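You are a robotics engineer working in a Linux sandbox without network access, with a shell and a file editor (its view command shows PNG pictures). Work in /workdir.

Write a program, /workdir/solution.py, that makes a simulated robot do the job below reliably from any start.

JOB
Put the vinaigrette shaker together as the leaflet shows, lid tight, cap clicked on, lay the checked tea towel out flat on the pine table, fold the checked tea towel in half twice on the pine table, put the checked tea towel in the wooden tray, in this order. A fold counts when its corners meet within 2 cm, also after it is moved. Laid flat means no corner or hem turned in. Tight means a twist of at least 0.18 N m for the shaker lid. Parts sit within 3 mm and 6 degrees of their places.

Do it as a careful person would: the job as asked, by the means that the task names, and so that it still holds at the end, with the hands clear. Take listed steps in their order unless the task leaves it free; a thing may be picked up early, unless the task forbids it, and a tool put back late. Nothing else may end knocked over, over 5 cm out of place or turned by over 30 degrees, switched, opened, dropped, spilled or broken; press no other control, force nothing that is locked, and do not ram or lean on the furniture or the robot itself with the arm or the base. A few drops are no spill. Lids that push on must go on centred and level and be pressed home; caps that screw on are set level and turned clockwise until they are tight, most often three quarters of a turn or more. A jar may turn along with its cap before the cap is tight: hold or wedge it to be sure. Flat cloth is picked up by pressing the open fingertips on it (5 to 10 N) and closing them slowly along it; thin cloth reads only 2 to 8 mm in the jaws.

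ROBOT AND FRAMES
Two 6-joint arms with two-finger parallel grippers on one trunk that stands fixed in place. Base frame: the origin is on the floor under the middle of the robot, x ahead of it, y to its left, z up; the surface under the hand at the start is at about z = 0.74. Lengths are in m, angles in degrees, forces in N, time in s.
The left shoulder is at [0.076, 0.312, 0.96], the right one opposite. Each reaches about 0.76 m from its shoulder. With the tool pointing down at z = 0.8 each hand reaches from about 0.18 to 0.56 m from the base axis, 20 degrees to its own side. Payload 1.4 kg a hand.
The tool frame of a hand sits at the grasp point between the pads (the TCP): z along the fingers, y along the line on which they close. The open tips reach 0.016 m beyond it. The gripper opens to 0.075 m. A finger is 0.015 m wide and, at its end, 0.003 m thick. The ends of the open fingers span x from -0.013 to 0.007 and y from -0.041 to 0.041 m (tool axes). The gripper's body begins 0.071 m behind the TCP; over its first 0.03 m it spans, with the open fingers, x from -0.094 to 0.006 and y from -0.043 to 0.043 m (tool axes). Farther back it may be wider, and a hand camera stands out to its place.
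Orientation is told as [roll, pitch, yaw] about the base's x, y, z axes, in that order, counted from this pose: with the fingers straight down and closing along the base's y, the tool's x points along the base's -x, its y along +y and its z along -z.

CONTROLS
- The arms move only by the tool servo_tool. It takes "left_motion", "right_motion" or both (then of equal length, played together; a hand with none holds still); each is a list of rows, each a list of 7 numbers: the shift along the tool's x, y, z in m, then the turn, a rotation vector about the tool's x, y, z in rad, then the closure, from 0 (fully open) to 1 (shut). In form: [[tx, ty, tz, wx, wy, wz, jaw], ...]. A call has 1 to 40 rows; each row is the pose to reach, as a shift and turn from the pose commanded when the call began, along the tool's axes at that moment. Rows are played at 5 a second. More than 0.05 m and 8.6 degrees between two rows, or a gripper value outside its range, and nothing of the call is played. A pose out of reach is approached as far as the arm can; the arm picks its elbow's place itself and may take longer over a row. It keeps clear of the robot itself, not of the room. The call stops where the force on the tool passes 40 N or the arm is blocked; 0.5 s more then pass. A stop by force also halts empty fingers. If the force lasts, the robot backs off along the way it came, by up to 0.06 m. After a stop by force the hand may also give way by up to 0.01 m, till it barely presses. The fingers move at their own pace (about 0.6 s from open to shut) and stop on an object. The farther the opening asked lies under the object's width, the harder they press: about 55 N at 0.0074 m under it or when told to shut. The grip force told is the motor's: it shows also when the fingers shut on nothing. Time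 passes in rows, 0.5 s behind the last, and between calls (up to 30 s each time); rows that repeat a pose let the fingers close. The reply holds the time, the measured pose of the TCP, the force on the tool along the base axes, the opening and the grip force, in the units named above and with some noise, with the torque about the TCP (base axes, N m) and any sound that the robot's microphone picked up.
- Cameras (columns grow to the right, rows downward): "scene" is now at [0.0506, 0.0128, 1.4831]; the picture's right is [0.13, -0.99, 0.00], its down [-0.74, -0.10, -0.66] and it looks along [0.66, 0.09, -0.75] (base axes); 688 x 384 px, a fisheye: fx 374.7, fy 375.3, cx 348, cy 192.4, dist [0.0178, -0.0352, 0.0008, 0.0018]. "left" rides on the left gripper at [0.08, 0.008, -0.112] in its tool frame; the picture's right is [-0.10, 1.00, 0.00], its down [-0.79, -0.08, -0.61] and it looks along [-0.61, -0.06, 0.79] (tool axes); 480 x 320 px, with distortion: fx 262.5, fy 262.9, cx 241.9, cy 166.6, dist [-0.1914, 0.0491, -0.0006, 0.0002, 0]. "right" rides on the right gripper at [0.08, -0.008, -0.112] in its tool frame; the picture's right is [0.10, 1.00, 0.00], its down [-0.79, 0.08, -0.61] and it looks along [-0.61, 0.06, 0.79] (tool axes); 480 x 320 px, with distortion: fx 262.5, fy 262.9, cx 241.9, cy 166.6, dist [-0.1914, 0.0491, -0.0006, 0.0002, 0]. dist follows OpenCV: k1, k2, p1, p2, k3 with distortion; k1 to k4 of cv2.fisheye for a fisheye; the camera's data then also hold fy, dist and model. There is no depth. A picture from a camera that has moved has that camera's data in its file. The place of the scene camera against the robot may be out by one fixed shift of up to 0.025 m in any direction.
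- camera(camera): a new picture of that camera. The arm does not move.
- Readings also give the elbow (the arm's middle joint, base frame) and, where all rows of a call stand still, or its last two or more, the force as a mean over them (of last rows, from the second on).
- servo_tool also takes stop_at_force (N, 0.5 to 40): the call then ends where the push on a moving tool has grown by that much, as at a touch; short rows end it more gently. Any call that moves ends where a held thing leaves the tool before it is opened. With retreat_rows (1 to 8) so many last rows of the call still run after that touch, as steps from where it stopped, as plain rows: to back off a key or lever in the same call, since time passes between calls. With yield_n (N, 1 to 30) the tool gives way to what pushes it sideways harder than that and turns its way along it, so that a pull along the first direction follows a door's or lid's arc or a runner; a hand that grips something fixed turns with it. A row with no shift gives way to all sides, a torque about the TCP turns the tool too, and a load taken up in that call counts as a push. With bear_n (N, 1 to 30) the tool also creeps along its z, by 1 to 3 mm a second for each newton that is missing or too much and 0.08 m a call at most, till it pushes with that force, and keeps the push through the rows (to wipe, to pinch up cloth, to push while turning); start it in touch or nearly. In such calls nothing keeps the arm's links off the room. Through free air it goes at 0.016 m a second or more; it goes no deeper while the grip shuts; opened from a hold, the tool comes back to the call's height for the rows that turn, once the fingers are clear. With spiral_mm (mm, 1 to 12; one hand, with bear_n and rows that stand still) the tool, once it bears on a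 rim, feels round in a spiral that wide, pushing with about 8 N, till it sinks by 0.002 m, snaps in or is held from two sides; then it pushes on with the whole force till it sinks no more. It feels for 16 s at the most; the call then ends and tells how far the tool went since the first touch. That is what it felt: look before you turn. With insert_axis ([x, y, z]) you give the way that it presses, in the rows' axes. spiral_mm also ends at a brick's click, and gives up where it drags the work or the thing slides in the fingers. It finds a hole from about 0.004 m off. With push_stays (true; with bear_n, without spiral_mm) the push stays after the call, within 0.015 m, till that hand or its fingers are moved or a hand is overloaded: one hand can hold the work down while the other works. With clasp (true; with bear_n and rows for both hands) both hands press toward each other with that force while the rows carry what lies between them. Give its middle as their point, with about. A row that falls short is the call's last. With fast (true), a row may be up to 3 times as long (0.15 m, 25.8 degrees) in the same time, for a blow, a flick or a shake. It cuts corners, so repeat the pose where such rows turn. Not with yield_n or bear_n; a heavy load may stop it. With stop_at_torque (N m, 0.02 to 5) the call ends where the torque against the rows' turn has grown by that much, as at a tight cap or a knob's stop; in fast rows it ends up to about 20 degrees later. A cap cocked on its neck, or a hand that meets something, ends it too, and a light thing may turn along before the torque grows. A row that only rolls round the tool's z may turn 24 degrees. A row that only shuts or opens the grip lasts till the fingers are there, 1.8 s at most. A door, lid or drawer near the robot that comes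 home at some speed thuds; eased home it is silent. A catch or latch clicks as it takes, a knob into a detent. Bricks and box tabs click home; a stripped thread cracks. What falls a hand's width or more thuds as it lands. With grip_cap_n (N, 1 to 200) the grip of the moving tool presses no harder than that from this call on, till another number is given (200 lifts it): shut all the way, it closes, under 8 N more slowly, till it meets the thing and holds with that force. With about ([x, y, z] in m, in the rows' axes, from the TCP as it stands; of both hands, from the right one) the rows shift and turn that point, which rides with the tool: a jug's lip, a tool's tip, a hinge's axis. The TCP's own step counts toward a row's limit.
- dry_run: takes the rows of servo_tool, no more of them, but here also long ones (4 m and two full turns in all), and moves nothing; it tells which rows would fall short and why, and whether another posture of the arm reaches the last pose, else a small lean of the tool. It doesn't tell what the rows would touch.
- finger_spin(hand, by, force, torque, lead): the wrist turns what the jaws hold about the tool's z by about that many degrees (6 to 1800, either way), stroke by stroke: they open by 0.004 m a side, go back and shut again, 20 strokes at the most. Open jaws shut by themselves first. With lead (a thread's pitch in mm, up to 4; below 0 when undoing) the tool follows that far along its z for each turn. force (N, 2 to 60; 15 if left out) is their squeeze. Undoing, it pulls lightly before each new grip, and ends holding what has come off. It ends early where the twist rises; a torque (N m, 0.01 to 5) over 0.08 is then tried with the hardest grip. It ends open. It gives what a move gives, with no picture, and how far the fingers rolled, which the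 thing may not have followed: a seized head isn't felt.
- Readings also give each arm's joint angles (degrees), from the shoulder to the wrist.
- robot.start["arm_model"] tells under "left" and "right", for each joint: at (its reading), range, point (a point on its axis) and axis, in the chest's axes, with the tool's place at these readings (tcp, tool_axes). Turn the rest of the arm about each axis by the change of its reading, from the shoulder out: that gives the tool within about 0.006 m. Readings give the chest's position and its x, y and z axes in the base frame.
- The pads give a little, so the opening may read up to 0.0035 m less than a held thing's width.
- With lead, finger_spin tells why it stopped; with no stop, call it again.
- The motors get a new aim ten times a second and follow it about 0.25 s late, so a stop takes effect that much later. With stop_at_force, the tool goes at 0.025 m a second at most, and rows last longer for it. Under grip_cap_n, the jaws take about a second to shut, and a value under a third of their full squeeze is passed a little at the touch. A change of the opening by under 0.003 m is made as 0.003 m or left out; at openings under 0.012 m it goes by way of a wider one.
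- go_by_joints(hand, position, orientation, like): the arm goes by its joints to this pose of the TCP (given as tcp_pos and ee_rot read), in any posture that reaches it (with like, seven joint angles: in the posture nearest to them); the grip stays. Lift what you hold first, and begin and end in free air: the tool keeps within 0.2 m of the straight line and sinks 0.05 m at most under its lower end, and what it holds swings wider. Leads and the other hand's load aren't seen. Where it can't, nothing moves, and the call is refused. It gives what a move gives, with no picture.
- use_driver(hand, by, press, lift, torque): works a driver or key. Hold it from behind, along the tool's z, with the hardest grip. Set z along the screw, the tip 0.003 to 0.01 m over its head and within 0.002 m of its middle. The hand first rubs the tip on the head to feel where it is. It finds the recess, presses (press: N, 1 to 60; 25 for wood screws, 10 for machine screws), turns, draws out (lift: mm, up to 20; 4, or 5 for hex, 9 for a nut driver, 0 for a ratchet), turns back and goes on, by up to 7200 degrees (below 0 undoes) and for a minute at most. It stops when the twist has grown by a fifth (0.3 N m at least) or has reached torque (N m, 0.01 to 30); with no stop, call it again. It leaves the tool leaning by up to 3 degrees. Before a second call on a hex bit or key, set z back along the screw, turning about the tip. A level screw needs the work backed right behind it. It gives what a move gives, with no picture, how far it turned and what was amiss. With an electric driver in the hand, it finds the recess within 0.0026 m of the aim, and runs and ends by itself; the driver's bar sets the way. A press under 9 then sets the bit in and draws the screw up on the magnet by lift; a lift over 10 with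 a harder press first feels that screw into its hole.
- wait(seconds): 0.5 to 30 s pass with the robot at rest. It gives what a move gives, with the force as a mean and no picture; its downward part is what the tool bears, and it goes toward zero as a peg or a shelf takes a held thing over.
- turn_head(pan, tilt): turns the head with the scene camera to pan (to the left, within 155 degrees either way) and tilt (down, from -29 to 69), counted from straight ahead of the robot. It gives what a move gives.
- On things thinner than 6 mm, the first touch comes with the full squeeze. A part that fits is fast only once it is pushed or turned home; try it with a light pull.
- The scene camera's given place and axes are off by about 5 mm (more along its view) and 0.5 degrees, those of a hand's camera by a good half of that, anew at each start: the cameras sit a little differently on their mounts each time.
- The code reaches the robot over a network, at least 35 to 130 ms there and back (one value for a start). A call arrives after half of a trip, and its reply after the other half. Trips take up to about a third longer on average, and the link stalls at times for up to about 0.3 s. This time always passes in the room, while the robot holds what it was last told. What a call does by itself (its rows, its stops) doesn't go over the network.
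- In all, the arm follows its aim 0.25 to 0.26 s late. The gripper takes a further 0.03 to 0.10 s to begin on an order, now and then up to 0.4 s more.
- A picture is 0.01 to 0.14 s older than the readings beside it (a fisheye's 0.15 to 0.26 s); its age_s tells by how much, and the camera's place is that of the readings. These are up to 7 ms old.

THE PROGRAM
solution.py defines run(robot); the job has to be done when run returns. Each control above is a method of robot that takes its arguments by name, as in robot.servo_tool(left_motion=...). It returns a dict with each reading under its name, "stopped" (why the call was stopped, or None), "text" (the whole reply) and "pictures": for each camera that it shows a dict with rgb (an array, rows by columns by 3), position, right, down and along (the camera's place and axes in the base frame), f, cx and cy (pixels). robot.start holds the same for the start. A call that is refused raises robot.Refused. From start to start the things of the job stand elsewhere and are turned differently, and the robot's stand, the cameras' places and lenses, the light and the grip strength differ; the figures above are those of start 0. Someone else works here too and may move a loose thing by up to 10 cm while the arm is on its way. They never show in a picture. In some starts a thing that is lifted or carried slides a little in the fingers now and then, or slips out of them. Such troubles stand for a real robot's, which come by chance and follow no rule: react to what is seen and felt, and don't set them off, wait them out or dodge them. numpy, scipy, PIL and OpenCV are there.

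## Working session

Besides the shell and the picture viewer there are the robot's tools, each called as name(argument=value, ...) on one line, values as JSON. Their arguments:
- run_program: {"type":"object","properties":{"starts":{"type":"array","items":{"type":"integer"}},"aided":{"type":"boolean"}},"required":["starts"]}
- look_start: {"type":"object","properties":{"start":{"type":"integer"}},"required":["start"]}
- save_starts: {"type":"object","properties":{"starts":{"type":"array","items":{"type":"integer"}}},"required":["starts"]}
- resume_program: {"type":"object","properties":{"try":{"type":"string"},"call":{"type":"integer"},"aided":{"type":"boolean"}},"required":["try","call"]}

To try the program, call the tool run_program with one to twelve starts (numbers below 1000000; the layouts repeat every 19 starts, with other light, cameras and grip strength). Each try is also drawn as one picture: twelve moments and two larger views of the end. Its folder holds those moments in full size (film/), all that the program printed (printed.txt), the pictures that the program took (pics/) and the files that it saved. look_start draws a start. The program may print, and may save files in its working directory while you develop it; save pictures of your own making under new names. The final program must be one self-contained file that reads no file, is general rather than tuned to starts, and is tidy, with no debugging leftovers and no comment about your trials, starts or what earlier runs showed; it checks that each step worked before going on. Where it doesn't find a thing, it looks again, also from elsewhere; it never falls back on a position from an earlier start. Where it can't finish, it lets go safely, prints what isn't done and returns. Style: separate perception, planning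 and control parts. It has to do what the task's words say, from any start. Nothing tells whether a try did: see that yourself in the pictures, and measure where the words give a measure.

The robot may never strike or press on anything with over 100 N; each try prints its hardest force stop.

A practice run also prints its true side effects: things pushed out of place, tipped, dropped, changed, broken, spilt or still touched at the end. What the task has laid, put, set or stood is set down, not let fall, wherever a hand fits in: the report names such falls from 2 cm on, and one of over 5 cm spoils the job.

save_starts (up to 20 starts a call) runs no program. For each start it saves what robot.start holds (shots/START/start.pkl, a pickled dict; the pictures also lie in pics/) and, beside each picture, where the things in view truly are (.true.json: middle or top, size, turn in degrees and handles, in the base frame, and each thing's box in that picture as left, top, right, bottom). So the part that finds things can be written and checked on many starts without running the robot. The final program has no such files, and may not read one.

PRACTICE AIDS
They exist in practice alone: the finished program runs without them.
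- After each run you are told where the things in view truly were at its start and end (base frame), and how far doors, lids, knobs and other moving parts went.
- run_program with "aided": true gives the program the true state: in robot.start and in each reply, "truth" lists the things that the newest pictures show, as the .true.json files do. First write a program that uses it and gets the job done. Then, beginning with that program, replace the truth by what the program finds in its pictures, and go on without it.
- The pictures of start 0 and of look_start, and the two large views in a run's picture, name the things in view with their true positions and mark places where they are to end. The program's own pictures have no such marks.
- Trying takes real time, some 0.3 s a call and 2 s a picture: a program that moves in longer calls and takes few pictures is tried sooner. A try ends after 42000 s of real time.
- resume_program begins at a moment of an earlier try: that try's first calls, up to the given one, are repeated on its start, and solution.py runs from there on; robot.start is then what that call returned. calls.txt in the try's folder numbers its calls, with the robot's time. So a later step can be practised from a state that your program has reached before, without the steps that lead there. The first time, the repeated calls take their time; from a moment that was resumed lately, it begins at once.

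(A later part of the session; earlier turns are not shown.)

```bash
cd /workdir/dev; cat src/60_towel.py
```

```text
def fingertips(arm):
    return arm.pose.to_base(TIPS)


def reachable(arm, pose):
    """The pose, leant about the fingertips into the arm's reach; failing that, the one that the arm has."""
    return leant_into_reach(arm, pose, 2, pose.to_base(TIPS)) or arm.target


class ClothHandler:
    """Pinches, carries and lets go of cloth."""

    EMPTY = 0.0003

    def __init__(self, rig, layout, parts, folding=None):
        self.rig, self.layout, self.folding = rig, layout, folding
        self.room = Room(layout, parts, heap=False)
        self.grips, self.yaw = {}, 0.0

    def survey(self):
        return Cloth(self.rig.look(), self.layout)

    def measure(self, yaw):
        """The towel as a Sheet whose axis has about this bearing."""
        sheet = Sheet(self.survey(), yaw)
        self.yaw = sheet.yaw
        return sheet

    def judge(self, fault, complaint):
        """A fault of over 1 has the towel laid out anew; as time runs short, it takes a greater one."""
        if fault > (1 if self.rig.has_time(900) else 1.25 if self.rig.has_time(300) else 3):
            raise Untidy(complaint)
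        if fault > 1:
            print(f"It may be that {complaint}.")

    def checked(self, yaw, size, complaint):
        """The towel as a Sheet, if its outline has this size and so shows that the layers lie on one another."""
        sheet, leeway = self.measure(yaw), 3 if size == QUARTERED else 1.2
        trace("checked", round(self.rig.time), terse(mm(sheet.extents().T), mm(sheet.raggedness()), round(sheet.yaw)), fold_truth(sheet.yaw, size is HALVED), level=0)  #DBG
        self.judge(max(abs(sheet.extents() - size).max() / 0.011, sheet.raggedness() / 0.024) / leeway, complaint)
        return sheet

    def check_corners(self, sheet, complaint, hidden=()):
        """Looks at the quartered sheet's corners from close by. Those of the lower layers may be known from before they were `hidden`."""
        sense = self.folding.sense
        corner = sheet.corner(-1, -sense).tip
        arm = self.rig.left if corner[1] > -0.02 else self.rig.right
        self.rig.travel(arm, plan_look(arm, corner, sheet.yaw + 45 * sense, self.room), hold=3, gap=WIDEST)
        cloth = self.glance(arm, corner)
        self.rig.travel(arm, parking(arm), pace=0.04)
        step = cloth.step(corner, sheet.yaw, sense, 0.04)
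        corners = np.array([*step, cloth.own_corner(step, sheet.yaw, self.folding), *hidden])
        gaps = norm(corners[:, None] - corners[:3]) - 0.004 * (np.arange(len(corners)) > 2)[:, None]
        trace("corners", terse(mm((corners - C()[LAYERS[0]])[:, :2] @ rotation(UP * sheet.yaw)[:2, :2]), mm(gaps.max())), level=0); keep("corners", corner, sheet.yaw, self.folding, hidden)  #DBG
        print(f"The four corners lie within {1000 * gaps.max():.0f} mm of one another.")
        self.judge(gaps.max() / 0.0185, complaint)

    def persist(self, work, sheet, size):
        """Does a work on a sheet of this size, and begins it again after a trouble that has left the sheet as it was."""
        self.yaw = sheet.yaw
        for last in (False, False, True):
            mark(f"{type(self).__name__}{ncall()}", self)  #DBG
            try:
                return work(sheet)
            except SETBACKS as trouble:
                report(trouble)
                self.free_hands()
                if last or isinstance(trouble, Untidy):
                    raise Untidy(str(trouble)) from trouble
            sheet = self.checked(self.yaw, size, "the towel has been disturbed")

    def glance(self, arm, point):
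        return Cloth(self.rig.look(arm), self.layout, patch(point))

    def hover(self, poses):
        """Brings the open hands over {arm: Pose}, to where their cameras have a good view."""
        self.rig.follow({arm: [overhead(arm, pose.shifted(vec(0, 0.06 * arm.side, 0))), hovering(arm, pose)]
                         for arm, pose in poses.items()}, hold=3, gap=WIDEST, grip_cap_n=200)

    def press(self, poses, force):
        """Sets the fingertips down at {arm: Pose}. Returns how far over these they came to rest."""
        pushes, low = dict.fromkeys(poses, 0.0), {arm: pose.raised(0.004) for arm, pose in poses.items()}
        self.rig.straight(low, pace=0.006, free=False)
        for _ in range(7):
            light = [arm for arm in poses if arm.force[2] < force - 2]
            if not light:
                break
            for arm in light:
                pushes[arm] += min(force - arm.force[2], 4 if arm.force[2] < 3 else 7)
            self.rig.follow({arm: [low[arm]] for arm in light}, least=2, push={arm: -UP * pushes[arm] for arm in light}, free=False)
        trace("pressed", [(mm(a.pose.p - p.p), round(a.force[2], 1)) for a, p in poses.items()])  #DBG
        return {arm: arm.pose.p[2] - pose.p[2] for arm, pose in poses.items()}

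    def press_on(self, poses, gap, force, within=0.0025):
        """The same for open hands that hover, and are first brought to within so much of their places."""
        high = {arm: pose.raised(0.02) for arm, pose in poses.items()}
        self.rig.straight(high, pace=0.015, gap=gap)
        self.rig.settle(high, within=within, tries=4)
        return self.press(poses, force)

    def level(self, arms, gap):
        """Tips the pressing hands till both fingers of each bear."""
        bounds, last = {arm: [-math.inf, math.inf] for arm in arms}, dict.fromkeys(arms, 0)
        log = {arm: [] for arm in arms}  #DBG
        for _ in range(9):
            goals = {}
            for arm in arms:
                axes, roll = arm.pose.R, math.degrees(arm.pose.R[2, 1])
                lever = (arm.torque - np.cross(axes @ TIPS, arm.force)) @ unit(np.cross(axes[:, 1], UP)) / max(arm.force[2], 3)
                log[arm].append(mm(lever))  #DBG
                if abs(lever) > 0.22 * gap:
                    way, bounds[arm][int(lever < 0)] = np.sign(lever), roll
                    step = np.clip((bounds[arm][int(lever > 0)] - roll) * way / 2, 0.2, 0.8 * min(2 * abs(lever) / gap, 1) ** 2 + 0.1)
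                    goals[arm], last[arm] = rolled(arm.target, way * (step + 0.3 * (way != last[arm]))), way
            if not goals:
                break
            self.rig.nudge(goals)
        trace("level", list(log.values()))  #DBG

    def work_jaws(self, goals, gap, rows):
        """Opens or shuts the fingers on cloth while the hands go to {arm: Pose}.

        Cloth that gives in the jaws ends a call as if it had been dropped, so the call is taken up again.
        """
        push, before = {arm: arm.load for arm in goals}, {arm: (arm.goal, arm.course, arm.load) for arm in goals}
        for _ in range(4):
            with contextlib.suppress(Dropped):
                return self.rig.follow({arm: [pose] for arm, pose in goals.items()}, gap=gap, push=push, least=rows, hold=3, free=False)
            for arm in goals:
                arm.gap, (arm.goal, arm.course, arm.load), rows = arm.opening, before[arm], 2
            with contextlib.suppress(Dropped):
                self.rig.play({arm: [Step(arm.goal, arm.gap, arm.load)] for arm in goals}, free=False)

    def pinch(self, inwards, sags, advance=0.0):
        """Shuts the pressing fingers along the cloth and lifts them clear.

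        {arm: bearing} leads into the cloth; the hands may advance that way as they shut.
        """
        self.work_jaws({arm: arm.target.shifted(heading(inward) * advance) for arm, inward in inwards.items()}, 0, rows=3)
        with contextlib.suppress(Dropped):
            self.rig.straight({arm: arm.pose.raised(0.006) for arm in inwards}, pace=0.01)
        self.grips.update({arm: Grip(station_of(arm), inward, sags[arm]) for arm, inward in inwards.items()})
        trace("pinched", [(a.name, a.opening, round(yaw_of(a.pose)), round(angle_between(a.pose.R[:, 2], -UP)), towel_held(a)) for a in inwards])  #DBG
        self.check_grips()

    def approach(self, poses):
        """Hovers over {arm: Pose}. A hand that holds the towel leans out of the way."""
        if None in poses.values():
            raise Trouble("the towel's edge is out of reach")
        for holder, (arm, pose) in itertools.product(self.grips, poses.items()):
            self.rig.straight({holder: giving_way(holder, arm, [pose, hovering(arm, pose)])}, pace=0.012)
        self.hover(poses)

    def press_ridges(self, sheet, ridges, gap):
        """Sets the open fingers down for {arm: Ridge}, after a close look at each place. Returns what `pinch` takes."""
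        inwards = {arm: sheet.yaw + ridge.inward for arm, ridge in ridges.items()}
        points = {arm: sheet.at(*ridge.spot) + heading(inwards[arm]) * ridge.inset for arm, ridge in ridges.items()}
        poses = {arm: plan_ridge(arm, points[arm], inwards[arm], self.room, gap, ridge.pitch, ridge.leeway)
                 for arm, ridge in ridges.items()}
        self.approach(poses)
        for arm, ridge in ridges.items():
            cloth, inward = self.glance(arm, points[arm]), heading(inwards[arm])
            seen = sheet.seen_again(ridge.spot, cloth)
            edge = sheet.at(*ridge.spot) if seen is None else seen
            beyond = cloth.edge_offset(edge, heading(inwards[arm] + 90), -inward, (-0.02, 0.02), 0.018 if seen is None else 0.03)
            trace("ridge", arm.name, None if seen is None else mm(seen - sheet.at(*ridge.spot)), beyond and mm(beyond))  #DBG
            if seen is None and beyond is None:
                raise Trouble("the towel is not where it was")
            point = edge + inward * (ridge.inset - (beyond or 0))
            poses[arm] = poses[arm].shifted(point - points[arm])
            if awkwardness(arm, poses[arm], self.room, gap, sink=PRESS_DEPTH) == math.inf:
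                poses[arm] = plan_ridge(arm, point, inwards[arm], self.room, gap, ridge.pitch, ridge.leeway)
                self.approach({arm: poses[arm]})
        sags = self.press_on(poses, gap, 10, 0.0015)
        self.level(poses, gap)
        return inwards, sags

    def smooth_out(self, goals, gap):
        """Opens the pressing fingers while the hands go to {arm: Pose}, which flattens the ridges that they had pinched up."""
        self.work_jaws(goals, gap, rows=8)
        self.rig.relax(*goals)
        self.release(*goals, gap=gap)

    def pat(self, corners, puller=None):
        """Turns {arm: Corner} down. The fingers stay off the cloth on their way, as they would drag it along.

        A `puller` then draws its corner outward while the other hand keeps pressing.
        """
        strokes = {arm: stroke for arm, corner in corners.items() if (stroke := plan_stroke(self.rig.arms, arm, corner, self.room, 0.008))}
        if not strokes:
            return
        self.rig.follow({arm: [overhead(arm, stroke[0], 0.86), stroke[0].raised(0.025)] for arm, stroke in strokes.items()}, gap=0.008)
        sags = self.press({arm: stroke[0] for arm, stroke in strokes.items()}, 5)
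        self.rig.follow({arm: [pose.raised(max(sags[arm], -0.002)) for pose in stroke[1:-1]] for arm, stroke in strokes.items()}, pace=0.008)
        self.press({arm: stroke[-1] for arm, stroke in strokes.items()}, 7)
        if puller and len(strokes) > 1:
            routes = {arm: [arm.target.shifted(-0.02 * corners[arm].inward * (arm is puller))] for arm in strokes}
            if puller.margin(routes[puller][0]) > 1:
                self.rig.follow(routes, pace=0.004, push={arm: arm.load for arm in strokes}, free=False)
                trace("pulled", [(mm(a.pose.p - a.target.p), a.force) for a in strokes])  #DBG
                self.rig.relax(*strokes)
        self.rig.straight({arm: overhead(arm, arm.target, arm.target.p[2] + 0.02) for arm in strokes}, pace=0.012, hold=0)
        self.rig.straight({arm: overhead(arm, stroke[0], 0.86) for arm, stroke in strokes.items()}, hold=0)
        trace("patted", [arm.name for arm in strokes])  #DBG

    def check_grips(self):
        for arm in self.grips:
            if arm.opening < self.EMPTY:
                raise Dropped(f"the {arm.name} hand has no hold on the towel")

    def carry(self, ways, pace=0.025, **options):
        """Takes the fingertips together along {arm: [Station]}, and goes on if the cloth only gave in the jaws."""
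        routes = plan_carry(self.rig.arms, ways)
        trace("carry", round(min(arm_gap(self.rig.arms, dict(zip(routes, ps))) for ps in zip(*routes.values())), 3), [(max(round(angle_between(p.R[:, 2], -UP)) for p in r), round(angle_between(r[-1].R[:, 2], -UP)), round(yaw_of(r[-1])), round(1000 * norm(r[-1].to_base(TIPS) - ways[a][-1].point))) for a, r in routes.items()])  #DBG
        for _ in range(3):
            with contextlib.suppress(Dropped):
                self.rig.follow(routes, pace=pace, **options)
                break
            self.check_grips()
            reached = np.argmin(sum(norm(np.array([pose.p for pose in route]) - arm.pose.p) for arm, route in routes.items()))
            routes = {arm: route[reached:] for arm, route in routes.items()}
        self.check_grips()

    def release(self, *arms, gap=0.045):
        """Opens the fingers and takes them up over everything."""
        for arm in arms:
            self.grips.pop(arm, None)
        self.work_jaws({arm: arm.target for arm in arms}, gap, rows=5)
        self.rig.straight({arm: overhead(arm, arm.target, arm.target.p[2] + 0.05) for arm in arms}, pace=0.012, hold=0)
        self.rig.straight({arm: overhead(arm, arm.target.shifted(vec(0, 0.04 * arm.side, 0))) for arm in arms}, hold=0)

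    def put_down(self, *arms):
        """Lowers what the hands hold onto whatever lies under them and lets go."""
        heights = ndimage.maximum_filter(self.layout.heights * ~self.layout.leaflet, 19)
        stations = {arm: station_of(arm) for arm in arms}
        for station in stations.values():
            station.point[2] = TABLE + 0.018 + self.layout.at(station.point[None], heights)[0]
        self.rig.follow(plan_carry(self.rig.arms, {arm: [station] for arm, station in stations.items()}), pace=0.02)
        self.release(*arms)

    def free_hands(self):
        """Sets the towel down in the middle of the bare pine, if it is held aloft, and parks the hands."""
        self.grips = {arm: grip for arm, grip in self.grips.items() if arm.opening >= self.EMPTY}
        with contextlib.suppress(Trouble):
            if idle := [arm for arm in self.rig.arms if arm not in self.grips]:
                self.release(*idle)
                park(self.rig, *idle)
            if any(fingertips(arm)[2] > TABLE + 0.04 for arm in self.grips):
                self.carry(plan_setting_down(self.layout, {arm: station_of(arm) for arm in self.grips}))
                self.put_down(*self.grips)
        with contextlib.suppress(Trouble):
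            if self.grips:
                self.release(*self.grips)
        self.grips.clear()
        withdraw(self.rig)


@dataclass
class Manner:
    """How hanging cloth is brought down on the table.

    As its hem touches, the hands are `lower` and `ahead` of a plain laying, turned out by `flare` and tipped back by
< truncated lines 265-312 >
...ound(corner.angle), corner.sound, seen and (round(seen.angle), mm(seen.tip - corner.tip), near_truth(seen.tip)))  #DBG
            if seen is None:
                raise Trouble("the towel is not where it was")
            corners = {**corners, arm: replace(seen, inward=seen.inward if seen.angle < 110 else corner.inward, sound=corner.sound)}
            poses[arm] = self.corner_pose(arm, corners[arm], facing, misses) or poses[arm]
        gap = max(self.gap_for(corner, misses) for corner in corners.values())
        sags = self.press_on(poses, gap, 10 + misses)
        self.level([arm for arm in corners if corners[arm].sound or misses], gap)
        try:
            self.pinch({arm: bearing(corner.inward) for arm, corner in corners.items()}, sags)
        except Dropped:
            if misses == 2:
                raise
            missed = {arm: corner for arm, corner in corners.items() if arm.opening < self.EMPTY}
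            self.release(*missed)
            self.take_corners(missed, facing, misses + 1)
        self.risks.update({arm: fold_risk(corner, arm.opening) for arm, corner in corners.items()})

    def span(self):
        return norm(fingertips(self.rig.left) - fingertips(self.rig.right))

    def station(self, arm, along, height, span, trailing):
        """A hand's station over the towel's place. Its corner points at the other's, and `trailing` degrees away from the robot."""
        station = self.grips[arm].station(self.place.at(along, arm.side * span / 2, TABLE + height), self.place.yaw - arm.side * (90 - trailing))
        return Station(vec(np.clip(station.point[0], *self.depths), station.point[1:]), np.clip(station.yaw, -95, 95), UPRIGHT)

    def pull(self, force):
        return {arm: heading(self.place.yaw + 90 * arm.side) * force for arm in self.rig.arms}

    def abreast(self, stations, span, trailing, pull=0, **options):
        """Takes both hands, `span` apart, through (along, height) stations."""
        self.carry({arm: [self.station(arm, *station, span, trailing) for station in stations] for arm in self.rig.arms},
                   push=self.pull(pull), **options)

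    def stretch(self, station, trailing):
        """Lifts the towel and moves the hands apart till it holds them back. Returns its length between them."""
        span = self.span() - 0.015
        self.carry({arm: [replace(station_of(arm), point=at_height(fingertips(arm), max(fingertips(arm)[2], TABLE + 0.12)))]
                    for arm in self.rig.arms}, hold=0)
        for wanted in np.arange(span, 0.68, 0.02):
            self.abreast([station], wanted, trailing, free=wanted == span)
            tension = -np.mean([arm.force @ way for arm, way in self.pull(1).items()])
            if tension > self.PULL and wanted > span:
                trace("stretched", span, wanted, self.span(), tension, towel_truth(self.rig.look() and None))  #DBG
                return self.span() - 0.001 * (tension - self.PULL)
        raise Dropped("the towel does not come taut between the hands")

    def trail(self):
        """Hangs the towel from the right hand and trails it over the table. Returns its lowest corner.

        If it hangs shorter than its diagonal, the way is scaled down to suit.
        """
        right, y, scale = self.rig.right, min(self.place.centre[1] + 0.17, 0.07), 1
        start = station_of(right)
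        self.carry({right: [replace(start, point=at_height(start.point, 0.9) + vec(0.2 * (0.4 - start.point[0]), 0, 0))]}, hold=0)
        for last in (False, False, True):
            way = [Station(vec(0.4, y - aside * scale, TABLE + height * scale), yaw, UPRIGHT)
                   for aside, height, yaw in ((0.06, 0.38, 20), (0, 0.63, 30), (0.1, 0.57, 0), (0.3, 0.43, -40), (0.52, 0.26, -70))]
            self.carry({right: way[:2]}, hold=6)
            self.carry({right: way[2:]})
            tip = self.survey().corner_toward(heading(90))
            trace("trailed", scale, tip and (tip.tip, round(tip.angle), near_truth(tip.tip), mm(norm(tip.tip - way[-1].point))))  #DBG
            if tip is None:
                raise Dropped("the towel does not trail on the table")
            if (last or tip.angle < 115) and self.corner_pose(self.rig.left, tip, False):
                return tip
            scale = np.clip(norm(tip.tip - way[-1].point) / 0.47, 0.55, 1)
        raise Trouble("the towel's lowest corner is out of reach")

    def show(self, side, span):
        """Lays out the towel, which hangs doubled between the hands, so that the corner of one half shows."""
        way = [(side * along - 0.008, height) for along, height in ((-0.165, 0.35), (-0.02, 0.225), (0.06, 0.16), (0.133, 0.08))]
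        self.abreast(way[:1], span, 0, 1, hold=4)
        self.abreast(way[1:], span, 0, 1)
        cloth = self.survey()
        trace("shown", side, [(round(c.angle), c.sound, mm(norm(c.tip - fingertips(self.rig.right))), near_truth(c.tip, 0.03)) for c in cloth.corners if c.tip[0] * side < 0.4 * side])  #DBG
        return cloth

    def open_out(self, cloth, choice):
        """From any heap: hangs the towel by a corner and takes the lowest one too, so that a third one shows.

        If the two are opposite corners, one hand, by choice that with the worse grip, changes over to the third and the towel is laid out.
        """
        (left, right), upper = self.rig.arms, 0
        *_, first = None, *itertools.islice((each for each in first_corners(cloth) if self.corner_pose(right, each, False)), choice + 1)
        if first is None:
            raise Trouble("the towel is out of reach")
        self.take_corners({right: first}, False if first.sound else None)
        self.take_corners({left: self.trail()}, False)
        span = self.stretch((-0.12, 0.35), 0) - 0.004
        trace("risks", *(round(self.risks[arm], 1) for arm in self.rig.arms))  #DBG
        for fussy, side in itertools.product((True, False), (self.AWAY, self.BACK)):
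            cloth, held = self.show(side, span), {arm: fingertips(arm) for arm in self.rig.arms}
            if span < 0.5:
                break
            upper = side == self.AWAY and upper_half(cloth, *held.values()) or -upper
            third = third_corner(cloth, held, upper, fussy)
            if third and not (fussy and self.risks[third[0]] < max(self.risks.values()) - 0.8):
                self.put_down(third[0])
                self.take_corners(dict([third]), side == self.BACK)
                return self.lay_out(-side)
        self.put_down(left, right)

    def hem(self, cloth, side, blunt=False):
        """The corners, by hand, at the ends of a long hem; None unless both are sound, or may be `blunt`."""
        ways = {arm: heading(self.place.yaw + arm.side * (90 - 45 * side)) for arm in self.rig.arms}
        corners = {arm: cloth.corner_toward(way) for arm, way in ways.items()}
        if not all(corner and (corner.sound or blunt) for corner in corners.values()) or len(cloth.top.points) < (75 if blunt else 35):
            return None
        corners = {arm: corner if corner.sound else replace(corner, inward=-ways[arm]) for arm, corner in corners.items()}
        length = norm(np.subtract(*(cloth.top.spot(corner.tip) for corner in corners.values())))
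        across = corners[self.rig.left].tip - corners[self.rig.right].tip
        trace("hem", side, blunt, mm(length), mm(norm(across)), round(bearing(across)), [(round(c.angle), near_truth(c.tip)) for c in corners.values()])  #DBG
        return corners if (10.5 if blunt else 11.8) * CHECK < length < 13.2 * CHECK and abs(bearing(across) - 90) < 30 else None

    def drape(self, side, first, ends, span, manner):
        """Hangs the towel and draws it out on the table from `first` on, till the hands are at their {arm: Station} `ends`."""
        start, ways = self.depths[side == self.BACK] - self.place.centre[0], {arm: [] for arm in ends}
        for (ahead, height), (arm, end) in itertools.product(laying(self.DROP, abs(first - start) + manner.ahead, 0.018)[:-1], ends.items()):
            share = min(height / 0.25, 1)
            station = self.station(arm, first + side * (self.DROP + ahead + manner.ahead * share), height - manner.lower * share, span,
                                   -side * (self.TRAILING + manner.flare * share))
            ways[arm].append(replace(station, lean=(1 - share) * end.lean - share * side * manner.lean * heading(self.place.yaw)))
        self.carry({arm: [replace(way[0], point=way[0].point + UP * manner.lower)] for arm, way in ways.items()},
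                   hold=5, push=self.pull(manner.pull))
        spy("hang")  #DBG
        self.carry({arm: way[1:] + [ends[arm]] for arm, way in ways.items()}, manner.pace, push=self.pull(self.PULL))

    def lay_out(self, side):
        """Hangs the towel from the held corners and lays it out, again if its free end comes to lie turned in.

        The hands part as they open, so that no finger pushes slack into a hem. Beside the board they stay in the air.
        """
        arms, trailing, half = self.rig.arms, -self.TRAILING * side, self.place.size[0] / 2
        first = -half if side == self.AWAY else half - 0.018
        span = self.stretch((-side * 0.14, self.DROP + 0.05), trailing)
        ends = {arm: self.station(arm, first + side * self.DROP, 0.008, span, trailing) for arm in arms}
        parting = {arm: heading(self.place.yaw + arm.side * (90 + trailing))
                   * np.clip(self.layout.tray.distance(ends[arm].point) - 0.035, 0, self.GATHERED / 2) for arm in arms}
        pressing = [arm for arm in arms if self.layout.board.distance(ends[arm].point) > 0.04]
        for arm in arms:
            ends[arm].point[2] += 0 if arm in pressing else BOARD_HEIGHT + 0.002
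            ends[arm] = plan_landing(arms, arm, ends[arm], parting[arm], self.room)
        for manner in self.MANNERS[side]:
            self.drape(side, first, ends, span, manner)
            tuck = self.survey().tuck([fingertips(arm) for arm in arms], [arm.chain.balls(arm.q) for arm in arms])
            trace("landed", mm(C() - (0, 0, TABLE)), "tuck", mm(min(tuck, 1)), side, *vars(manner).values())  #DBG
            if tuck < (0.005 if side == self.BACK else 0.015):
                break
        if pressing:
            self.press({arm: arm.target.raised(-0.008) for arm in pressing}, 7)
        self.smooth_out({arm: reachable(arm, arm.target.shifted(parting[arm])) for arm in arms}, self.GATHERED)

    def lay_again(self, cloth, side):
        """Takes a long hem, by choice the one on this side, and lays the towel out anew. Returns which, or 0 if none shows."""
        for blunt, each in itertools.product((False, True), (side, -side)):
            if corners := self.hem(cloth, each, blunt):
                self.take_corners(corners, each == self.AWAY)
                trace("pass", each, "blunt" if blunt else "astride", self.TRAILING)  #DBG
                self.lay_out(each)
                return each
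        return 0

    def smooth(self, sheet):
        """Turns the corners down and draws each diagonal taut."""
        for far, near in itertools.permutations(self.rig.arms):
            self.pat({near: sheet.corner(self.BACK, near.side), far: sheet.corner(self.AWAY, far.side)}, far)

    def draw_into_place(self, sheet):
        """Presses on the sheet near the hem that is to lead, clear of the board, and slides it."""
        side, poses, shifts = np.sign(self.place.centre[0] - sheet.at(0, 0)[0]), {}, {}
        for arm in self.rig.arms:
            spots = [(side * (sheet.size[0] / 2 - 0.03), arm.side * aside) for aside in (0.21, 0.18, 0.15, 0.12)]
            spot = next((spot for spot in spots if self.layout.board.distance(np.array([sheet.at(*spot), self.place.at(*spot)])).min() > 0.025), spots[-1])
            point = sheet.at(*spot)
            poses[arm], shifts[arm] = plan_pinch(self.rig.arms, arm, point, any_yaw(arm, point), self.room, 0.008), self.place.at(*spot) - point
        if None in poses.values():
            raise Trouble("the towel's edge is out of reach")
        aside = np.clip(np.mean([shift[1] for shift in shifts.values()]), -0.02, 0)
        self.rig.follow({arm: [overhead(arm, pose, 0.86), pose.raised(0.025)] for arm, pose in poses.items()}, gap=0.008)
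        self.press(poses, 6)
        goals = {arm: reachable(arm, arm.target.shifted(vec(side * max(side * shift[0], 0), aside, 0))) for arm, shift in shifts.items()}
        self.rig.straight(goals, pace=0.006, push={arm: arm.load for arm in poses}, free=False)
        self.rig.relax(*poses)
        self.release(*poses, gap=0.008)

    def full_sheet(self, cloth):
        """The towel as a Sheet if it lies open at its full size with a long hem toward the robot, or else None."""
        if len(cloth.top.points) < 60:
            return None
        sheet = Sheet(cloth, self.place.yaw)
        trace("flat?", len(sheet.weave.points), mm(sheet.size), mm(sheet.sides()), mm(sheet.raggedness()), [int(c.sound) for c in cloth.corners], round(sheet.yaw), mm(sheet.at(-sheet.size[0] / 2, 0)[0]), *sides())  #DBG
        full = (sheet.size > (0.35, 0.485)).all() and sheet.size[0] < 0.39 and (sheet.sides() > (0.335, 0.475)).all()
        return sheet if full and abs(sheet.yaw) < 16 and sheet.raggedness() < 0.04 else None

    def in_place(self, sheet):
        return -0.013 < sheet.at(0, 0)[0] - self.place.centre[0] < 0.022 and abs(sheet.yaw) < 10

    def spread(self, anew):
        """Lays the towel out till it lies flat, and returns it as a Sheet. If `anew`, it is laid even if it lies flat already."""
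        side, passes, setbacks, touches = self.BACK, 0, 0, [None] * 4 * anew
        while True:
            cloth = self.survey()
            trace("laid", 0, towel_truth()); mark(f"laid{ncall()}", self)  #DBG
            sheet = self.full_sheet(cloth)
            if sheet and self.in_place(sheet) and touches[-1:] == [self.smooth] and sheet.raggedness() < 0.014:
                return sheet
            if not self.rig.has_time(-100 if sheet else 0):
                raise GaveUp("the towel does not come to lie flat")
            touch = sheet and (self.smooth if self.in_place(sheet) else self.draw_into_place)
            try:
                if touch and touches[-2:] != [touch] * 2 and len(touches) < 4:
                    touches.append(touch)
                    touch(sheet)
                else:
                    touches = []
                    if passes < (6 if sheet else 3) and (side := self.lay_again(cloth, -side)):
                        passes += 1
                    else:
                        side, passes = self.BACK, 0
                        self.open_out(cloth, setbacks // 2 % 4)
                park(self.rig)
                setbacks = 0
            except SETBACKS as trouble:
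                report(trouble)
                side, passes, setbacks = -side, passes + 1, setbacks + 1
                self.free_hands()
```

```bash
cd /workdir/dev; sed -n 262,315p src/60_towel.py; grep -E "flat\?|landed|laid|pass " ../runs/144_start282/trace.txt | cut -c1-230
```

```text
    """How hanging cloth is brought down on the table.

    As its hem touches, the hands are `lower` and `ahead` of a plain laying, turned out by `flare` and tipped back by
    `lean`. They keep it taut with `pull` and move at `pace`.
    """
    lower: float = 0
    ahead: float = 0
    flare: float = 0
    lean: float = 0
    pull: float = 3
    pace: float = 0.045


class Spreader(ClothHandler):
    """Opens the towel out and lays it flat, with a long hem toward the robot.

    `side` tells in which direction the hands go as they lay cloth down, or which long hem is meant.
    """

    AWAY, BACK = 1, -1
    INSET, PULL, TRAILING = 0.02, 3, 45
    DROP, GATHERED = USUAL_TOWEL[0] - 0.032, 0.046
    MANNERS = {AWAY: (Manner(flare=30), Manner(lower=0.025, ahead=0.05), Manner(flare=30, lean=25, pace=0.028)),
               BACK: (Manner(lower=0.02, ahead=0.05, lean=-25, pull=5), Manner(ahead=0.05, lean=25),
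                      Manner(lower=0.025, flare=30, lean=-25, pull=5), Manner(ahead=0.05, flare=-35, lean=-25, pace=0.012))}

    def __init__(self, rig, layout, parts):
        super().__init__(rig, layout, parts)
        self.place, self.risks = plan_spread(layout), {}
        self.depths = 0.17, self.place.centre[0] + room_beyond(layout, self.place)

    @staticmethod
    def gap_for(corner, misses=0):
        return (0.042 if corner.sound else 0.052) + 0.01 * misses

    def corner_pose(self, arm, corner, facing, misses=0):
        """The pose astride a corner, as near to its tip as the hand can get; or None."""
        poses = (plan_pinch(self.rig.arms, arm, corner.tip + corner.inward * (self.INSET + 0.008 * misses + deeper),
                            astride(corner, facing), self.room, self.gap_for(corner, misses)) for deeper in (0, 0.012, 0.025))
        return next(filter(None, poses), None)

    def take_corners(self, corners, facing, misses=0):
        """Pinches {arm: Corner}, after a close look at each. A hand that misses tries again, farther in."""
        poses = {arm: self.corner_pose(arm, corner, facing, misses) for arm, corner in corners.items()}
        if None in poses.values():
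            raise Trouble("a corner of the towel is out of reach")
        self.hover(poses)
        for arm, corner in corners.items():
            cloth = self.glance(arm, corner.tip)
            seen = cloth.corner_near(corner, 0.025) or cloth.corner_toward(-corner.inward, corner.tip, 0.07)
            trace("corner", arm.name, round(corner.angle), corner.sound, seen and (round(seen.angle), mm(seen.tip - corner.tip), near_truth(seen.tip)))  #DBG
            if seen is None:
                raise Trouble("the towel is not where it was")
            corners = {**corners, arm: replace(seen, inward=seen.inward if seen.angle < 110 else corner.inward, sound=corner.sound)}
[271] laid 0 open 0.17 top 0.826 [ 0.443 -0.276  0.741] [ 0.299 -0.169  0.741] [ 0.334 -0.27   0.749] [ 0.609 -0.188  0.742]
[271] checkpoint laid271
[346] landed [[228, -362, 25], [249, 117, 23], [556, 116, 1], [550, -378, 1]] tuck 2 -1 0.02 0.05 0 -25 5 0.045
[354] laid 0 open 0.97 top 0.756 [ 0.201 -0.367  0.75 ] [0.228 0.122 0.753] [0.556 0.117 0.741] [ 0.55  -0.378  0.741]
[354] checkpoint laid354
[354] flat? 116 [357, 501] [344, 489] 19 [1, 1, 1, 0] -1 208 sides [490, 328, 495, 349] diag [600, 595] open 0.97 top 0.756
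[364] laid 0 open 0.98 top 0.756 [ 0.222 -0.366  0.749] [0.26  0.12  0.753] [0.59  0.115 0.741] [ 0.576 -0.379  0.741]
[364] checkpoint laid364
[364] flat? 116 [358, 501] [348, 487] 17 [1, 1, 1, 1] -2 232 sides [487, 330, 494, 354] diag [606, 591] open 0.98 top 0.756
[388] laid 0 open 0.99 top 0.755 [ 0.228 -0.369  0.747] [0.267 0.119 0.752] [0.593 0.121 0.741] [ 0.585 -0.376  0.741]
[388] checkpoint laid388
[388] flat? 116 [358, 501] [349, 490] 21 [1, 1, 1, 1] -1 236 sides [490, 326, 497, 357] diag [611, 588] open 0.99 top 0.755
[416] laid 0 open 0.98 top 0.755 [ 0.24  -0.373  0.747] [0.268 0.119 0.753] [0.595 0.126 0.741] [ 0.597 -0.366  0.741]
[416] checkpoint laid416
[416] flat? 115 [358, 501] [349, 487] 22 [1, 1, 1, 1] 0 242 sides [493, 327, 492, 357] diag [612, 586] open 0.98 top 0.755
[430] pass 1 astride 45
[439] landed [[214, -381, 6], [253, 111, 13], [582, 103, 9], [560, -364, 5]] tuck 19 1 0 0 30 0 3 0.045
[443] landed [[212, -383, 6], [249, 110, 14], [579, 100, 6], [558, -366, 4]] tuck 20 1 0.025 0.05 0 0 3 0.045
[447] landed [[212, -381, 6], [249, 112, 14], [580, 104, 8], [558, -363, 2]] tuck 21 1 0 0 30 25 3 0.028
[456] laid 0 open 0.97 top 0.755 [ 0.222 -0.38   0.746] [0.259 0.113 0.753] [0.589 0.108 0.741] [ 0.575 -0.366  0.743]
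[456] checkpoint laid456
[456] flat? 114 [358, 499] [350, 477] 19 [1, 1, 0, 1] -1 225 sides [494, 330, 474, 353] diag [611, 574] open 0.97 top 0.755
[482] laid 0 open 0.99 top 0.755 [ 0.227 -0.37   0.747] [0.27  0.12  0.754] [0.6   0.116 0.742] [ 0.582 -0.374  0.741]
[482] checkpoint laid482
[482] flat? 115 [358, 500] [350, 488] 21 [1, 1, 0, 1] -2 236 sides [492, 330, 490, 355] diag [613, 584] open 0.99 top 0.755
[509] laid 0 open 0.98 top 0.754 [ 0.232 -0.364  0.748] [0.28  0.114 0.754] [0.6   0.124 0.741] [ 0.587 -0.366  0.741]
[509] checkpoint laid509
[509] flat? 114 [358, 500] [350, 488] 27 [1, 1, 0, 0] -1 239 sides [480, 320, 490, 355] diag [611, 570] open 0.98 top 0.754
[521] pass -1 blunt 45
[531] landed [[227, -363, 28], [259, 113, 35], [560, 120, 1], [543, -372, 3]] tuck 3 -1 0.02 0.05 0 -25 5 0.045
[540] laid 0 open 0.86 top 0.76 [ 0.214 -0.357  0.756] [0.221 0.111 0.747] [0.56  0.12  0.741] [ 0.542 -0.372  0.743]
[540] checkpoint laid540
[540] flat? 100 [316, 501] [306, 488] 21 [1, 1, 0, 0] -1 240 sides [468, 339, 492, 329] diag [589, 580] open 0.86 top 0.76
[568] pass 1 astride 45
[577] landed [[237, -390, 8], [246, 105, 18], [576, 105, 25], [550, -356, 32]] tuck 16 1 0 0 30 0 3 0.045
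[581] landed [[236, -387, 7], [247, 108, 18], [580, 104, 23], [551, -358, 33]] tuck 16 1 0.025 0.05 0 0 3 0.045
[585] landed [[236, -390, 7], [238, 105, 17], [573, 106, 17], [552, -356, 32]] tuck 16 1 0 0 30 25 3 0.028
[594] laid 0 open 0.97 top 0.757 [ 0.237 -0.384  0.748] [0.254 0.109 0.757] [0.596 0.108 0.745] [ 0.586 -0.375  0.746]
[594] checkpoint laid594
[594] flat? 116 [359, 499] [349, 478] 19 [1, 1, 1, 1] 0 233 sides [493, 342, 483, 349] diag [609, 587] open 0.97 top 0.757
[620] laid 0 open 0.98 top 0.752 [ 0.24  -0.377  0.748] [0.269 0.111 0.751] [0.606 0.114 0.745] [ 0.594 -0.377  0.741]
[620] checkpoint laid620
[620] flat? 115 [358, 501] [349, 489] 16 [1, 1, 1, 0] -1 242 sides [489, 337, 491, 354] diag [612, 586] open 0.98 top 0.752
[646] laid 0 open 0.96 top 0.754 [ 0.243 -0.368  0.747] [0.284 0.112 0.752] [0.617 0.12  0.745] [ 0.598 -0.368  0.741]
[646] checkpoint laid646
[646] flat? 113 [358, 500] [345, 488] 17 [1, 1, 1, 0] -2 254 sides [482, 333, 488, 355] diag [615, 574] open 0.96 top 0.754
[661] pass 1 astride 45
[670] landed [[214, -383, 4], [246, 104, 9], [581, 104, 9], [560, -365, 1]] tuck 13 1 0 0 30 0 3 0.045
[679] laid 0 open 0.98 top 0.753 [ 0.232 -0.381  0.746] [0.253 0.104 0.75 ] [0.584 0.117 0.745] [ 0.588 -0.366  0.743]
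[679] checkpoint laid679
[679] flat? 116 [359, 500] [349, 487] 18 [1, 1, 1, 1] 0 231 sides [485, 331, 483, 356] diag [610, 577] open 0.98 top 0.753
[705] laid 0 open 0.97 top 0.752 [ 0.239 -0.376  0.747] [0.259 0.109 0.75 ] [0.59  0.126 0.746] [ 0.595 -0.362  0.741]
[705] checkpoint laid705
[705] flat? 114 [359, 500] [344, 488] 18 [1, 0, 1, 0] 0 236 sides [485, 331, 488, 356] diag [613, 579] open 0.97 top 0.752
[732] laid 0 open 0.97 top 0.754 [ 0.244 -0.373  0.748] [0.264 0.111 0.749] [0.596 0.128 0.746] [ 0.599 -0.357  0.741]
[732] checkpoint laid732
[732] flat? 114 [359, 501] [348, 489] 17 [1, 0, 0, 0] 0 241 sides [484, 332, 485, 355] diag [612, 576] open 0.97 top 0.754
[744] pass -1 blunt 45
[754] landed [[227, -363, 26], [261, 119, 34], [549, 126, 6], [542, -368, 1]] tuck 3 -1 0.02 0.05 0 -25 5 0.045
[763] laid 0 open 0.92 top 0.755 [ 0.211 -0.386  0.749] [0.211 0.099 0.751] [0.54  0.125 0.746] [ 0.545 -0.368  0.741]
[763] checkpoint laid763
[763] flat? 104 [343, 501] [317, 487] 17 [0, 1, 1, 1] 2 214 sides [485, 330, 493, 335] diag [608, 574] open 0.92 top 0.755
```

```bash
cd /workdir/dev; cat w5.py; cat q.py; grep -n "def plan_stroke" -A32 src/32_cloth_planning.py; sed -n '/^\[364\]/,/^\[388\]/p' ../runs/144_start282/trace.txt | cut -c1-200; ls ../runs/144_start282/pics | head -100 | tr '\n' ' '
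```

```text
from env import *
import re
# rectified views of FLAT states
ims=[]
for a in sys.argv[3:]:
    r,n=a.split(':'); r=r.replace('_','_start'); L=load_log(r); n=int(n)
    v=[v for v in L['views'] if v.fisheye and v.call<=n][-1]
    c=np.array(v.truth['checked tea towel']['own_corners']); m=c.mean(0)
    g=Grid((m[0]-0.22,m[0]+0.22),(m[1]-0.3,m[1]+0.3),0.001)
    im=np.dstack([v.from_above(v.rgb[...,k].astype(np.float32),g,TABLE) for k in range(3)]); im=np.ascontiguousarray(np.clip(im*200/np.percentile(im,99),0,255).astype(np.uint8))
    for p in c:
        q=p+(v.pose.p-p)*(TABLE-p[2])/(v.pose.p[2]-p[2]); i,j=g.cells(q[None])[0]; cv2.circle(im,(int(j),int(i)),2,(0,0,255),-1)
    im=np.ascontiguousarray(im[::-1,::-1]); cv2.putText(im,a,(4,20),0,0.7,(255,255,0),2); ims.append(im)
show(ims,int(sys.argv[1]),float(sys.argv[2]))
"""q.py cols scale RUN:from-to[:kinds] ..."""
from env import *
from v9 import mark
ims=[]
for a in sys.argv[3:]:
    r,rg,*k=a.split(':'); L=load_log(r); lo,hi=map(int,rg.split('-'))
    for v in L['views']:
        if lo<=v.call<=hi and (not k or ('s' if v.fisheye else 'h') in k[0]):
            im=mark(v); im=cv2.resize(im[60:380,110:590],(480,320)) if v.fisheye else im.copy()
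            cv2.putText(im,f"{r[9:]}:{v.call}",(4,20),0,0.7,(255,255,0),2); ims.append(im)
print(len(ims)); show(ims[:36],int(sys.argv[1]),float(sys.argv[2]))
305:def plan_stroke(arms, arm, corner, room, gap):
306-    """The poses of fingertips that start on the cloth and turn a raised corner outward and down; or None."""
307-    for last in (0.012, 0.02):
308-        end = corner.tip + corner.inward * last
309-        if pose := plan_pinch(arms, arm, end, any_yaw(arm, end), room, gap):
310-            arc = (0.06, 0), (0.058, 0.005), (0.046, 0.006), (0.037, 0.014), (0.027, 0.018), (last + 0.005, 0.014), (last, 0.007), (last, 0)
311-            return [pose.shifted(footing(room.layout, corner.tip + corner.inward * inside, 0.02 if height else 0.008)
312-                                 - footing(room.layout, end) + UP * height) for inside, height in arc]
313-    return None
314-
315-
316-def plan_slide(arms, start, goal, thickness, room):
317-    """Slides a flat thing from one Slab to another with shut fingers. Returns the arm and its poses.
318-
319-    The fingers press on the line along which the table's friction acts, so that the thing turns without being twisted.
320-    """
321-    turn, size = wrap(goal.yaw - start.yaw) + 1e-6, vec(start.size)
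322-    shift = (goal.centre - start.centre + 1e-5) @ (1, 1j) / (np.exp(1j * math.radians(turn)) - 1)
323-    moves = [(shift * (np.exp(1j * math.radians(angle)) - 1), angle) for angle in np.linspace(0, turn, 7)]
324-    slabs = [Slab(start.centre + (move.real, move.imag), start.yaw + angle, size) for move, angle in moves]
325-    course = start.axes @ (-shift.imag, shift.real) * math.radians(turn)
326-    spots = np.array(list(itertools.product(np.linspace(-1, 1, 7), repeat=2))) * (size / 2 - 0.028)
327-    costs = abs(cross2(spots, unit(course)) - (0.27 * norm(size)) ** 2 * math.radians(turn) / norm(course)) / 0.015 - spots @ unit(course) / 0.04
328-    arm, options = arms[int(start.centre[1] < 0.15)], []
329-    for index, pitch, swing in itertools.product(np.argsort(costs)[:16], (0, 14, 28), (0, 40, -40, 80, -80)):
330-        poses = [tips_at(point, tool_axes(swing + slab.yaw - slabs[3].yaw, pitch, arm.outward(point)))
331-                 for slab in slabs for point in [slab.at(*spots[index], TABLE + thickness)]]
332-        cost = max(awkwardness(arm, pose, room, 0.008, sink=PRESS_DEPTH) for pose in poses[::3])
333-        options.append((cost + costs[index] + pitch / 14, poses))
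334-    if best(options) is None:
335-        raise Trouble("there is no way to slide it there")
336-    return arm, best(options)
337-
[364] laid 0 open 0.98 top 0.756 [ 0.222 -0.366  0.749] [0.26  0.12  0.753] [0.59  0.115 0.741] [ 0.576 -0.379  0.741]
[364] checkpoint laid364
[364] flat? 116 [358, 501] [348, 487] 17 [1, 1, 1, 1] -2 232 sides [487, 330, 494, 354] diag [606, 591] open 0.98 top 0.756
[367] pressed [([2, 0, 0], (3.5)), ([-4, -2, -1], (6.3))]
[371] pressed [([2, -2, 0], (6.2)), ([-3, 1, -1], (6.7))]
[372] pulled [([2, -2, -4], array([1.33, 0.8 , 7.99])), ([-8, -6, -5], array([-5.85,  0.74,  4.38]))]
[375] patted ['right', 'left']
[378] pressed [([0, -1, 2], (5.5)), ([-4, 0, -4], (5.7))]
[382] pressed [([3, -2, -5], (5.2)), ([-1, 0, -4], (6.5))]
[383] pulled [([3, -2, -9], array([ 0.15, -1.5 ,  5.74])), ([-11, 9, -6], array([-6.19,  2.59,  6.74]))]
[386] patted ['left', 'right']
[388] laid 0 open 0.99 top 0.755 [ 0.228 -0.369  0.747] [0.267 0.119 0.752] [0.593 0.121 0.741] [ 0.585 -0.376  0.741]
000_left.json 000_left.png 000_right.json 000_right.png 000_scene.json 000_scene.png 003_scene.json 003_scene.png 006_right.json 006_right.png 008_right.json 008_right.png 011_right.json 011_right.png 014_right.json 014_right.png 016_right.json 016_right.png 019_right.json 019_right.png 021_right.json 021_right.png 024_right.json 024_right.png 028_left.json 028_left.png 031_left.json 031_left.png 033_left.json 033_left.png 036_left.json 036_left.png 038_left.json 038_left.png 040_left.json 040_left.png 045_left.json 045_left.png 047_left.json 047_left.png 050_left.json 050_left.png 061_left.json 061_left.png 075_left.json 075_left.png 078_left.json 078_left.png 080_left.json 080_left.png 083_left.json 083_left.png 085_left.json 085_left.png 095_left.json 095_left.png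 110_left.json 110_left.png 112_left.json 112_left.png 115_left.json 115_left.png 117_left.json 117_left.png 119_left.json 119_left.png 122_left.json 122_left.png 124_left.json 124_left.png 133_left.json 133_left.png 159_left.json 159_left.png 162_left.json 162_left.png 164_left.json 164_left.png 166_left.json 166_left.png 168_left.json 168_left.png 182_left.json 182_left.png 184_left.json 184_left.png 187_left.json 187_left.png 234_left.json 234_left.png 246_left.json 246_left.png 248_left.json 248_left.png 251_left.json 251_left.png 253_left.json 253_left.png 255_left.json 255_left.png 
```

```bash
cd /workdir/dev; timeout 100 python3 w5.py 3 0.9 144_282:354 144_282:388 144_282:509 144_282:540 144_282:679 144_282:763; ls -la ../view/a.png
```

```text
-rw-r--r-- 1 agent agent 1391213 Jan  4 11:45 ../view/a.png
```

View /workdir/view/a.png

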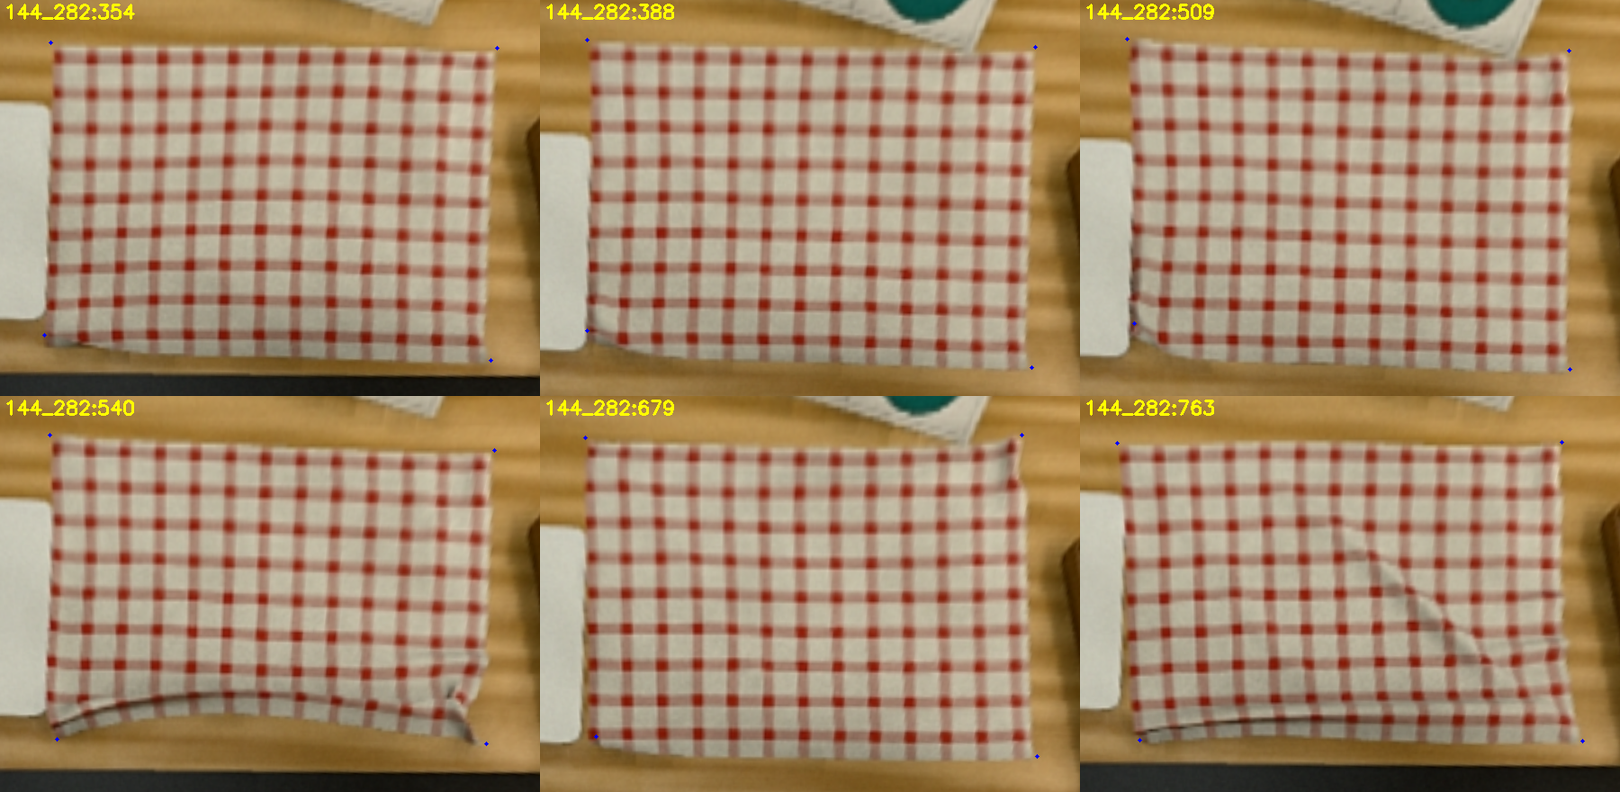

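```bash
cd /workdir/dev; timeout 100 python3 - <<'E'
from env import *
ims=[]
for r,n in (('286',562),('276',571),('277',593),('284',558),('272',570),('269',559)):
    L=load_log('144_start'+r)
    v=[v for v in L['views'] if v.fisheye and v.call<=n][-1]
    t=v.truth.get('wooden tray') or v.truth.get('linen tray'); m=np.array(t.get('middle',t.get('top')))
    c=np.array(v.truth['checked tea towel']['own_corners']); print(r,t,v.truth['checked tea towel'])
    g=Grid((m[0]-0.2,m[0]+0.2),(m[1]-0.2,m[1]+0.2),0.001)
    im=np.dstack([v.from_above(v.rgb[...,k].astype(np.float32),g,TABLE+0.02) for k in range(3)]); im=np.ascontiguousarray(np.clip(im*220/np.percentile(im,99),0,255).astype(np.uint8))
    im=np.ascontiguousarray(im[::-1,::-1]); cv2.putText(im,r,(4,20),0,0.7,(255,255,0),2); ims.append(im)
show(ims,3,1.0)
E
sed -n '/^\[509\]/,/^\[562\]/p' ../runs/144_start286/trace.txt | grep -E "square|under|shut|carry|tray" | cut -c1-200;  sed -n '/^\[533\]/,/^\[572\]/p' ../runs/144_start276/trace.txt | grep -E "square|under|shut|carry|tray" | cut -c1-200
```

```text
286 {'name': 'wooden tray', 'centre': [0.325, -0.437, 0.755], 'size': [0.235, 0.305, 0.03], 'yaw': -100.0, 'tilt': 0, 'foot_top_z': [0.74, 0.77]} {'name': 'checked tea towel', 'centre': [0.31, -0.435, 0.749], 'corners': [[0.171, -0.481, 0.747], [0.401, -0.552, 0.759], [0.462, -0.401, 0.746], [0.219, -0.315, 0.753]], 'top_z': 0.764, 'own_corners': [[0.232, -0.317, 0.746], [0.231, -0.315, 0.748], [0.219, -0.315, 0.753], [0.216, -0.323, 0.756]], 'lies_open': 0.26}
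[514] tray 0.8007
[514] tray? ([10, -4], 0)
[514] square [60, 81] -96 [[-5 -2] [-1 -15] [-1 -16]] z [1 2 8 14] max 21
[529] square [-48, 3] -3 [[-6 -2] [-1 -14] [1 -16]] z [1 2 8 10] max 18
[544] square [-3, 0] 2 [[-6 -1] [-2 -14] [1 -15]] z [1 2 9 13] max 19
[551] under [[281, -8, 1], [281, -2, 2], [268, -3, 9], [266, -6, 13]] [([5, -3, 0], {})]
[551] under 14 [[-6 -1] [-2 -14] [1 -15]] z [1 2 9 13] max 19 [274, -5, 746]
[554] shut [[280, -8, 1], [281, -2, 2], [268, -4, 9], [266, -7, 13]] [([4, 0, 4], {})]
[554] shut 0.0035 [[-6 0] [-2 -13] [2 -14]] z [1 2 9 13] max 19
[554] carry 0.527 [(39, 32, -1, 0)]
[538] tray 0.7726
[538] tray? ([4, -10], 0)
[538] square [96, 69] -84 [[-8 1] [-1 -6] [-3 -7]] z [1 1 5 12] max 14
[553] square [-12, 4] -4 [[-8 1] [-2 -5] [-4 -6]] z [1 1 5 11] max 13
[560] under [[183, -98, 1], [183, -90, 1], [178, -97, 5], [176, -95, 11]] [([0, 0, -1], {})]
[560] under -8 [[-8 1] [-2 -5] [-4 -6]] z [1 1 5 11] max 13 [180, -95, 744]
[563] shut [[183, -98, 1], [183, -90, 1], [178, -97, 5], [176, -97, 12]] [([1, 1, 0], {})]
[563] shut 0.0024 [[-8 1] [-2 -5] [-2 -7]] z [1 1 5 12] max 15
[563] carry 0.549 [(41, 21, 12, 0)]
[571] in tray 0Traceback (most recent call last):
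  File "<stdin>", line 8, in <module>
IndexError: too many indices for array: array is 0-dimensional, but 1 were indexed
```

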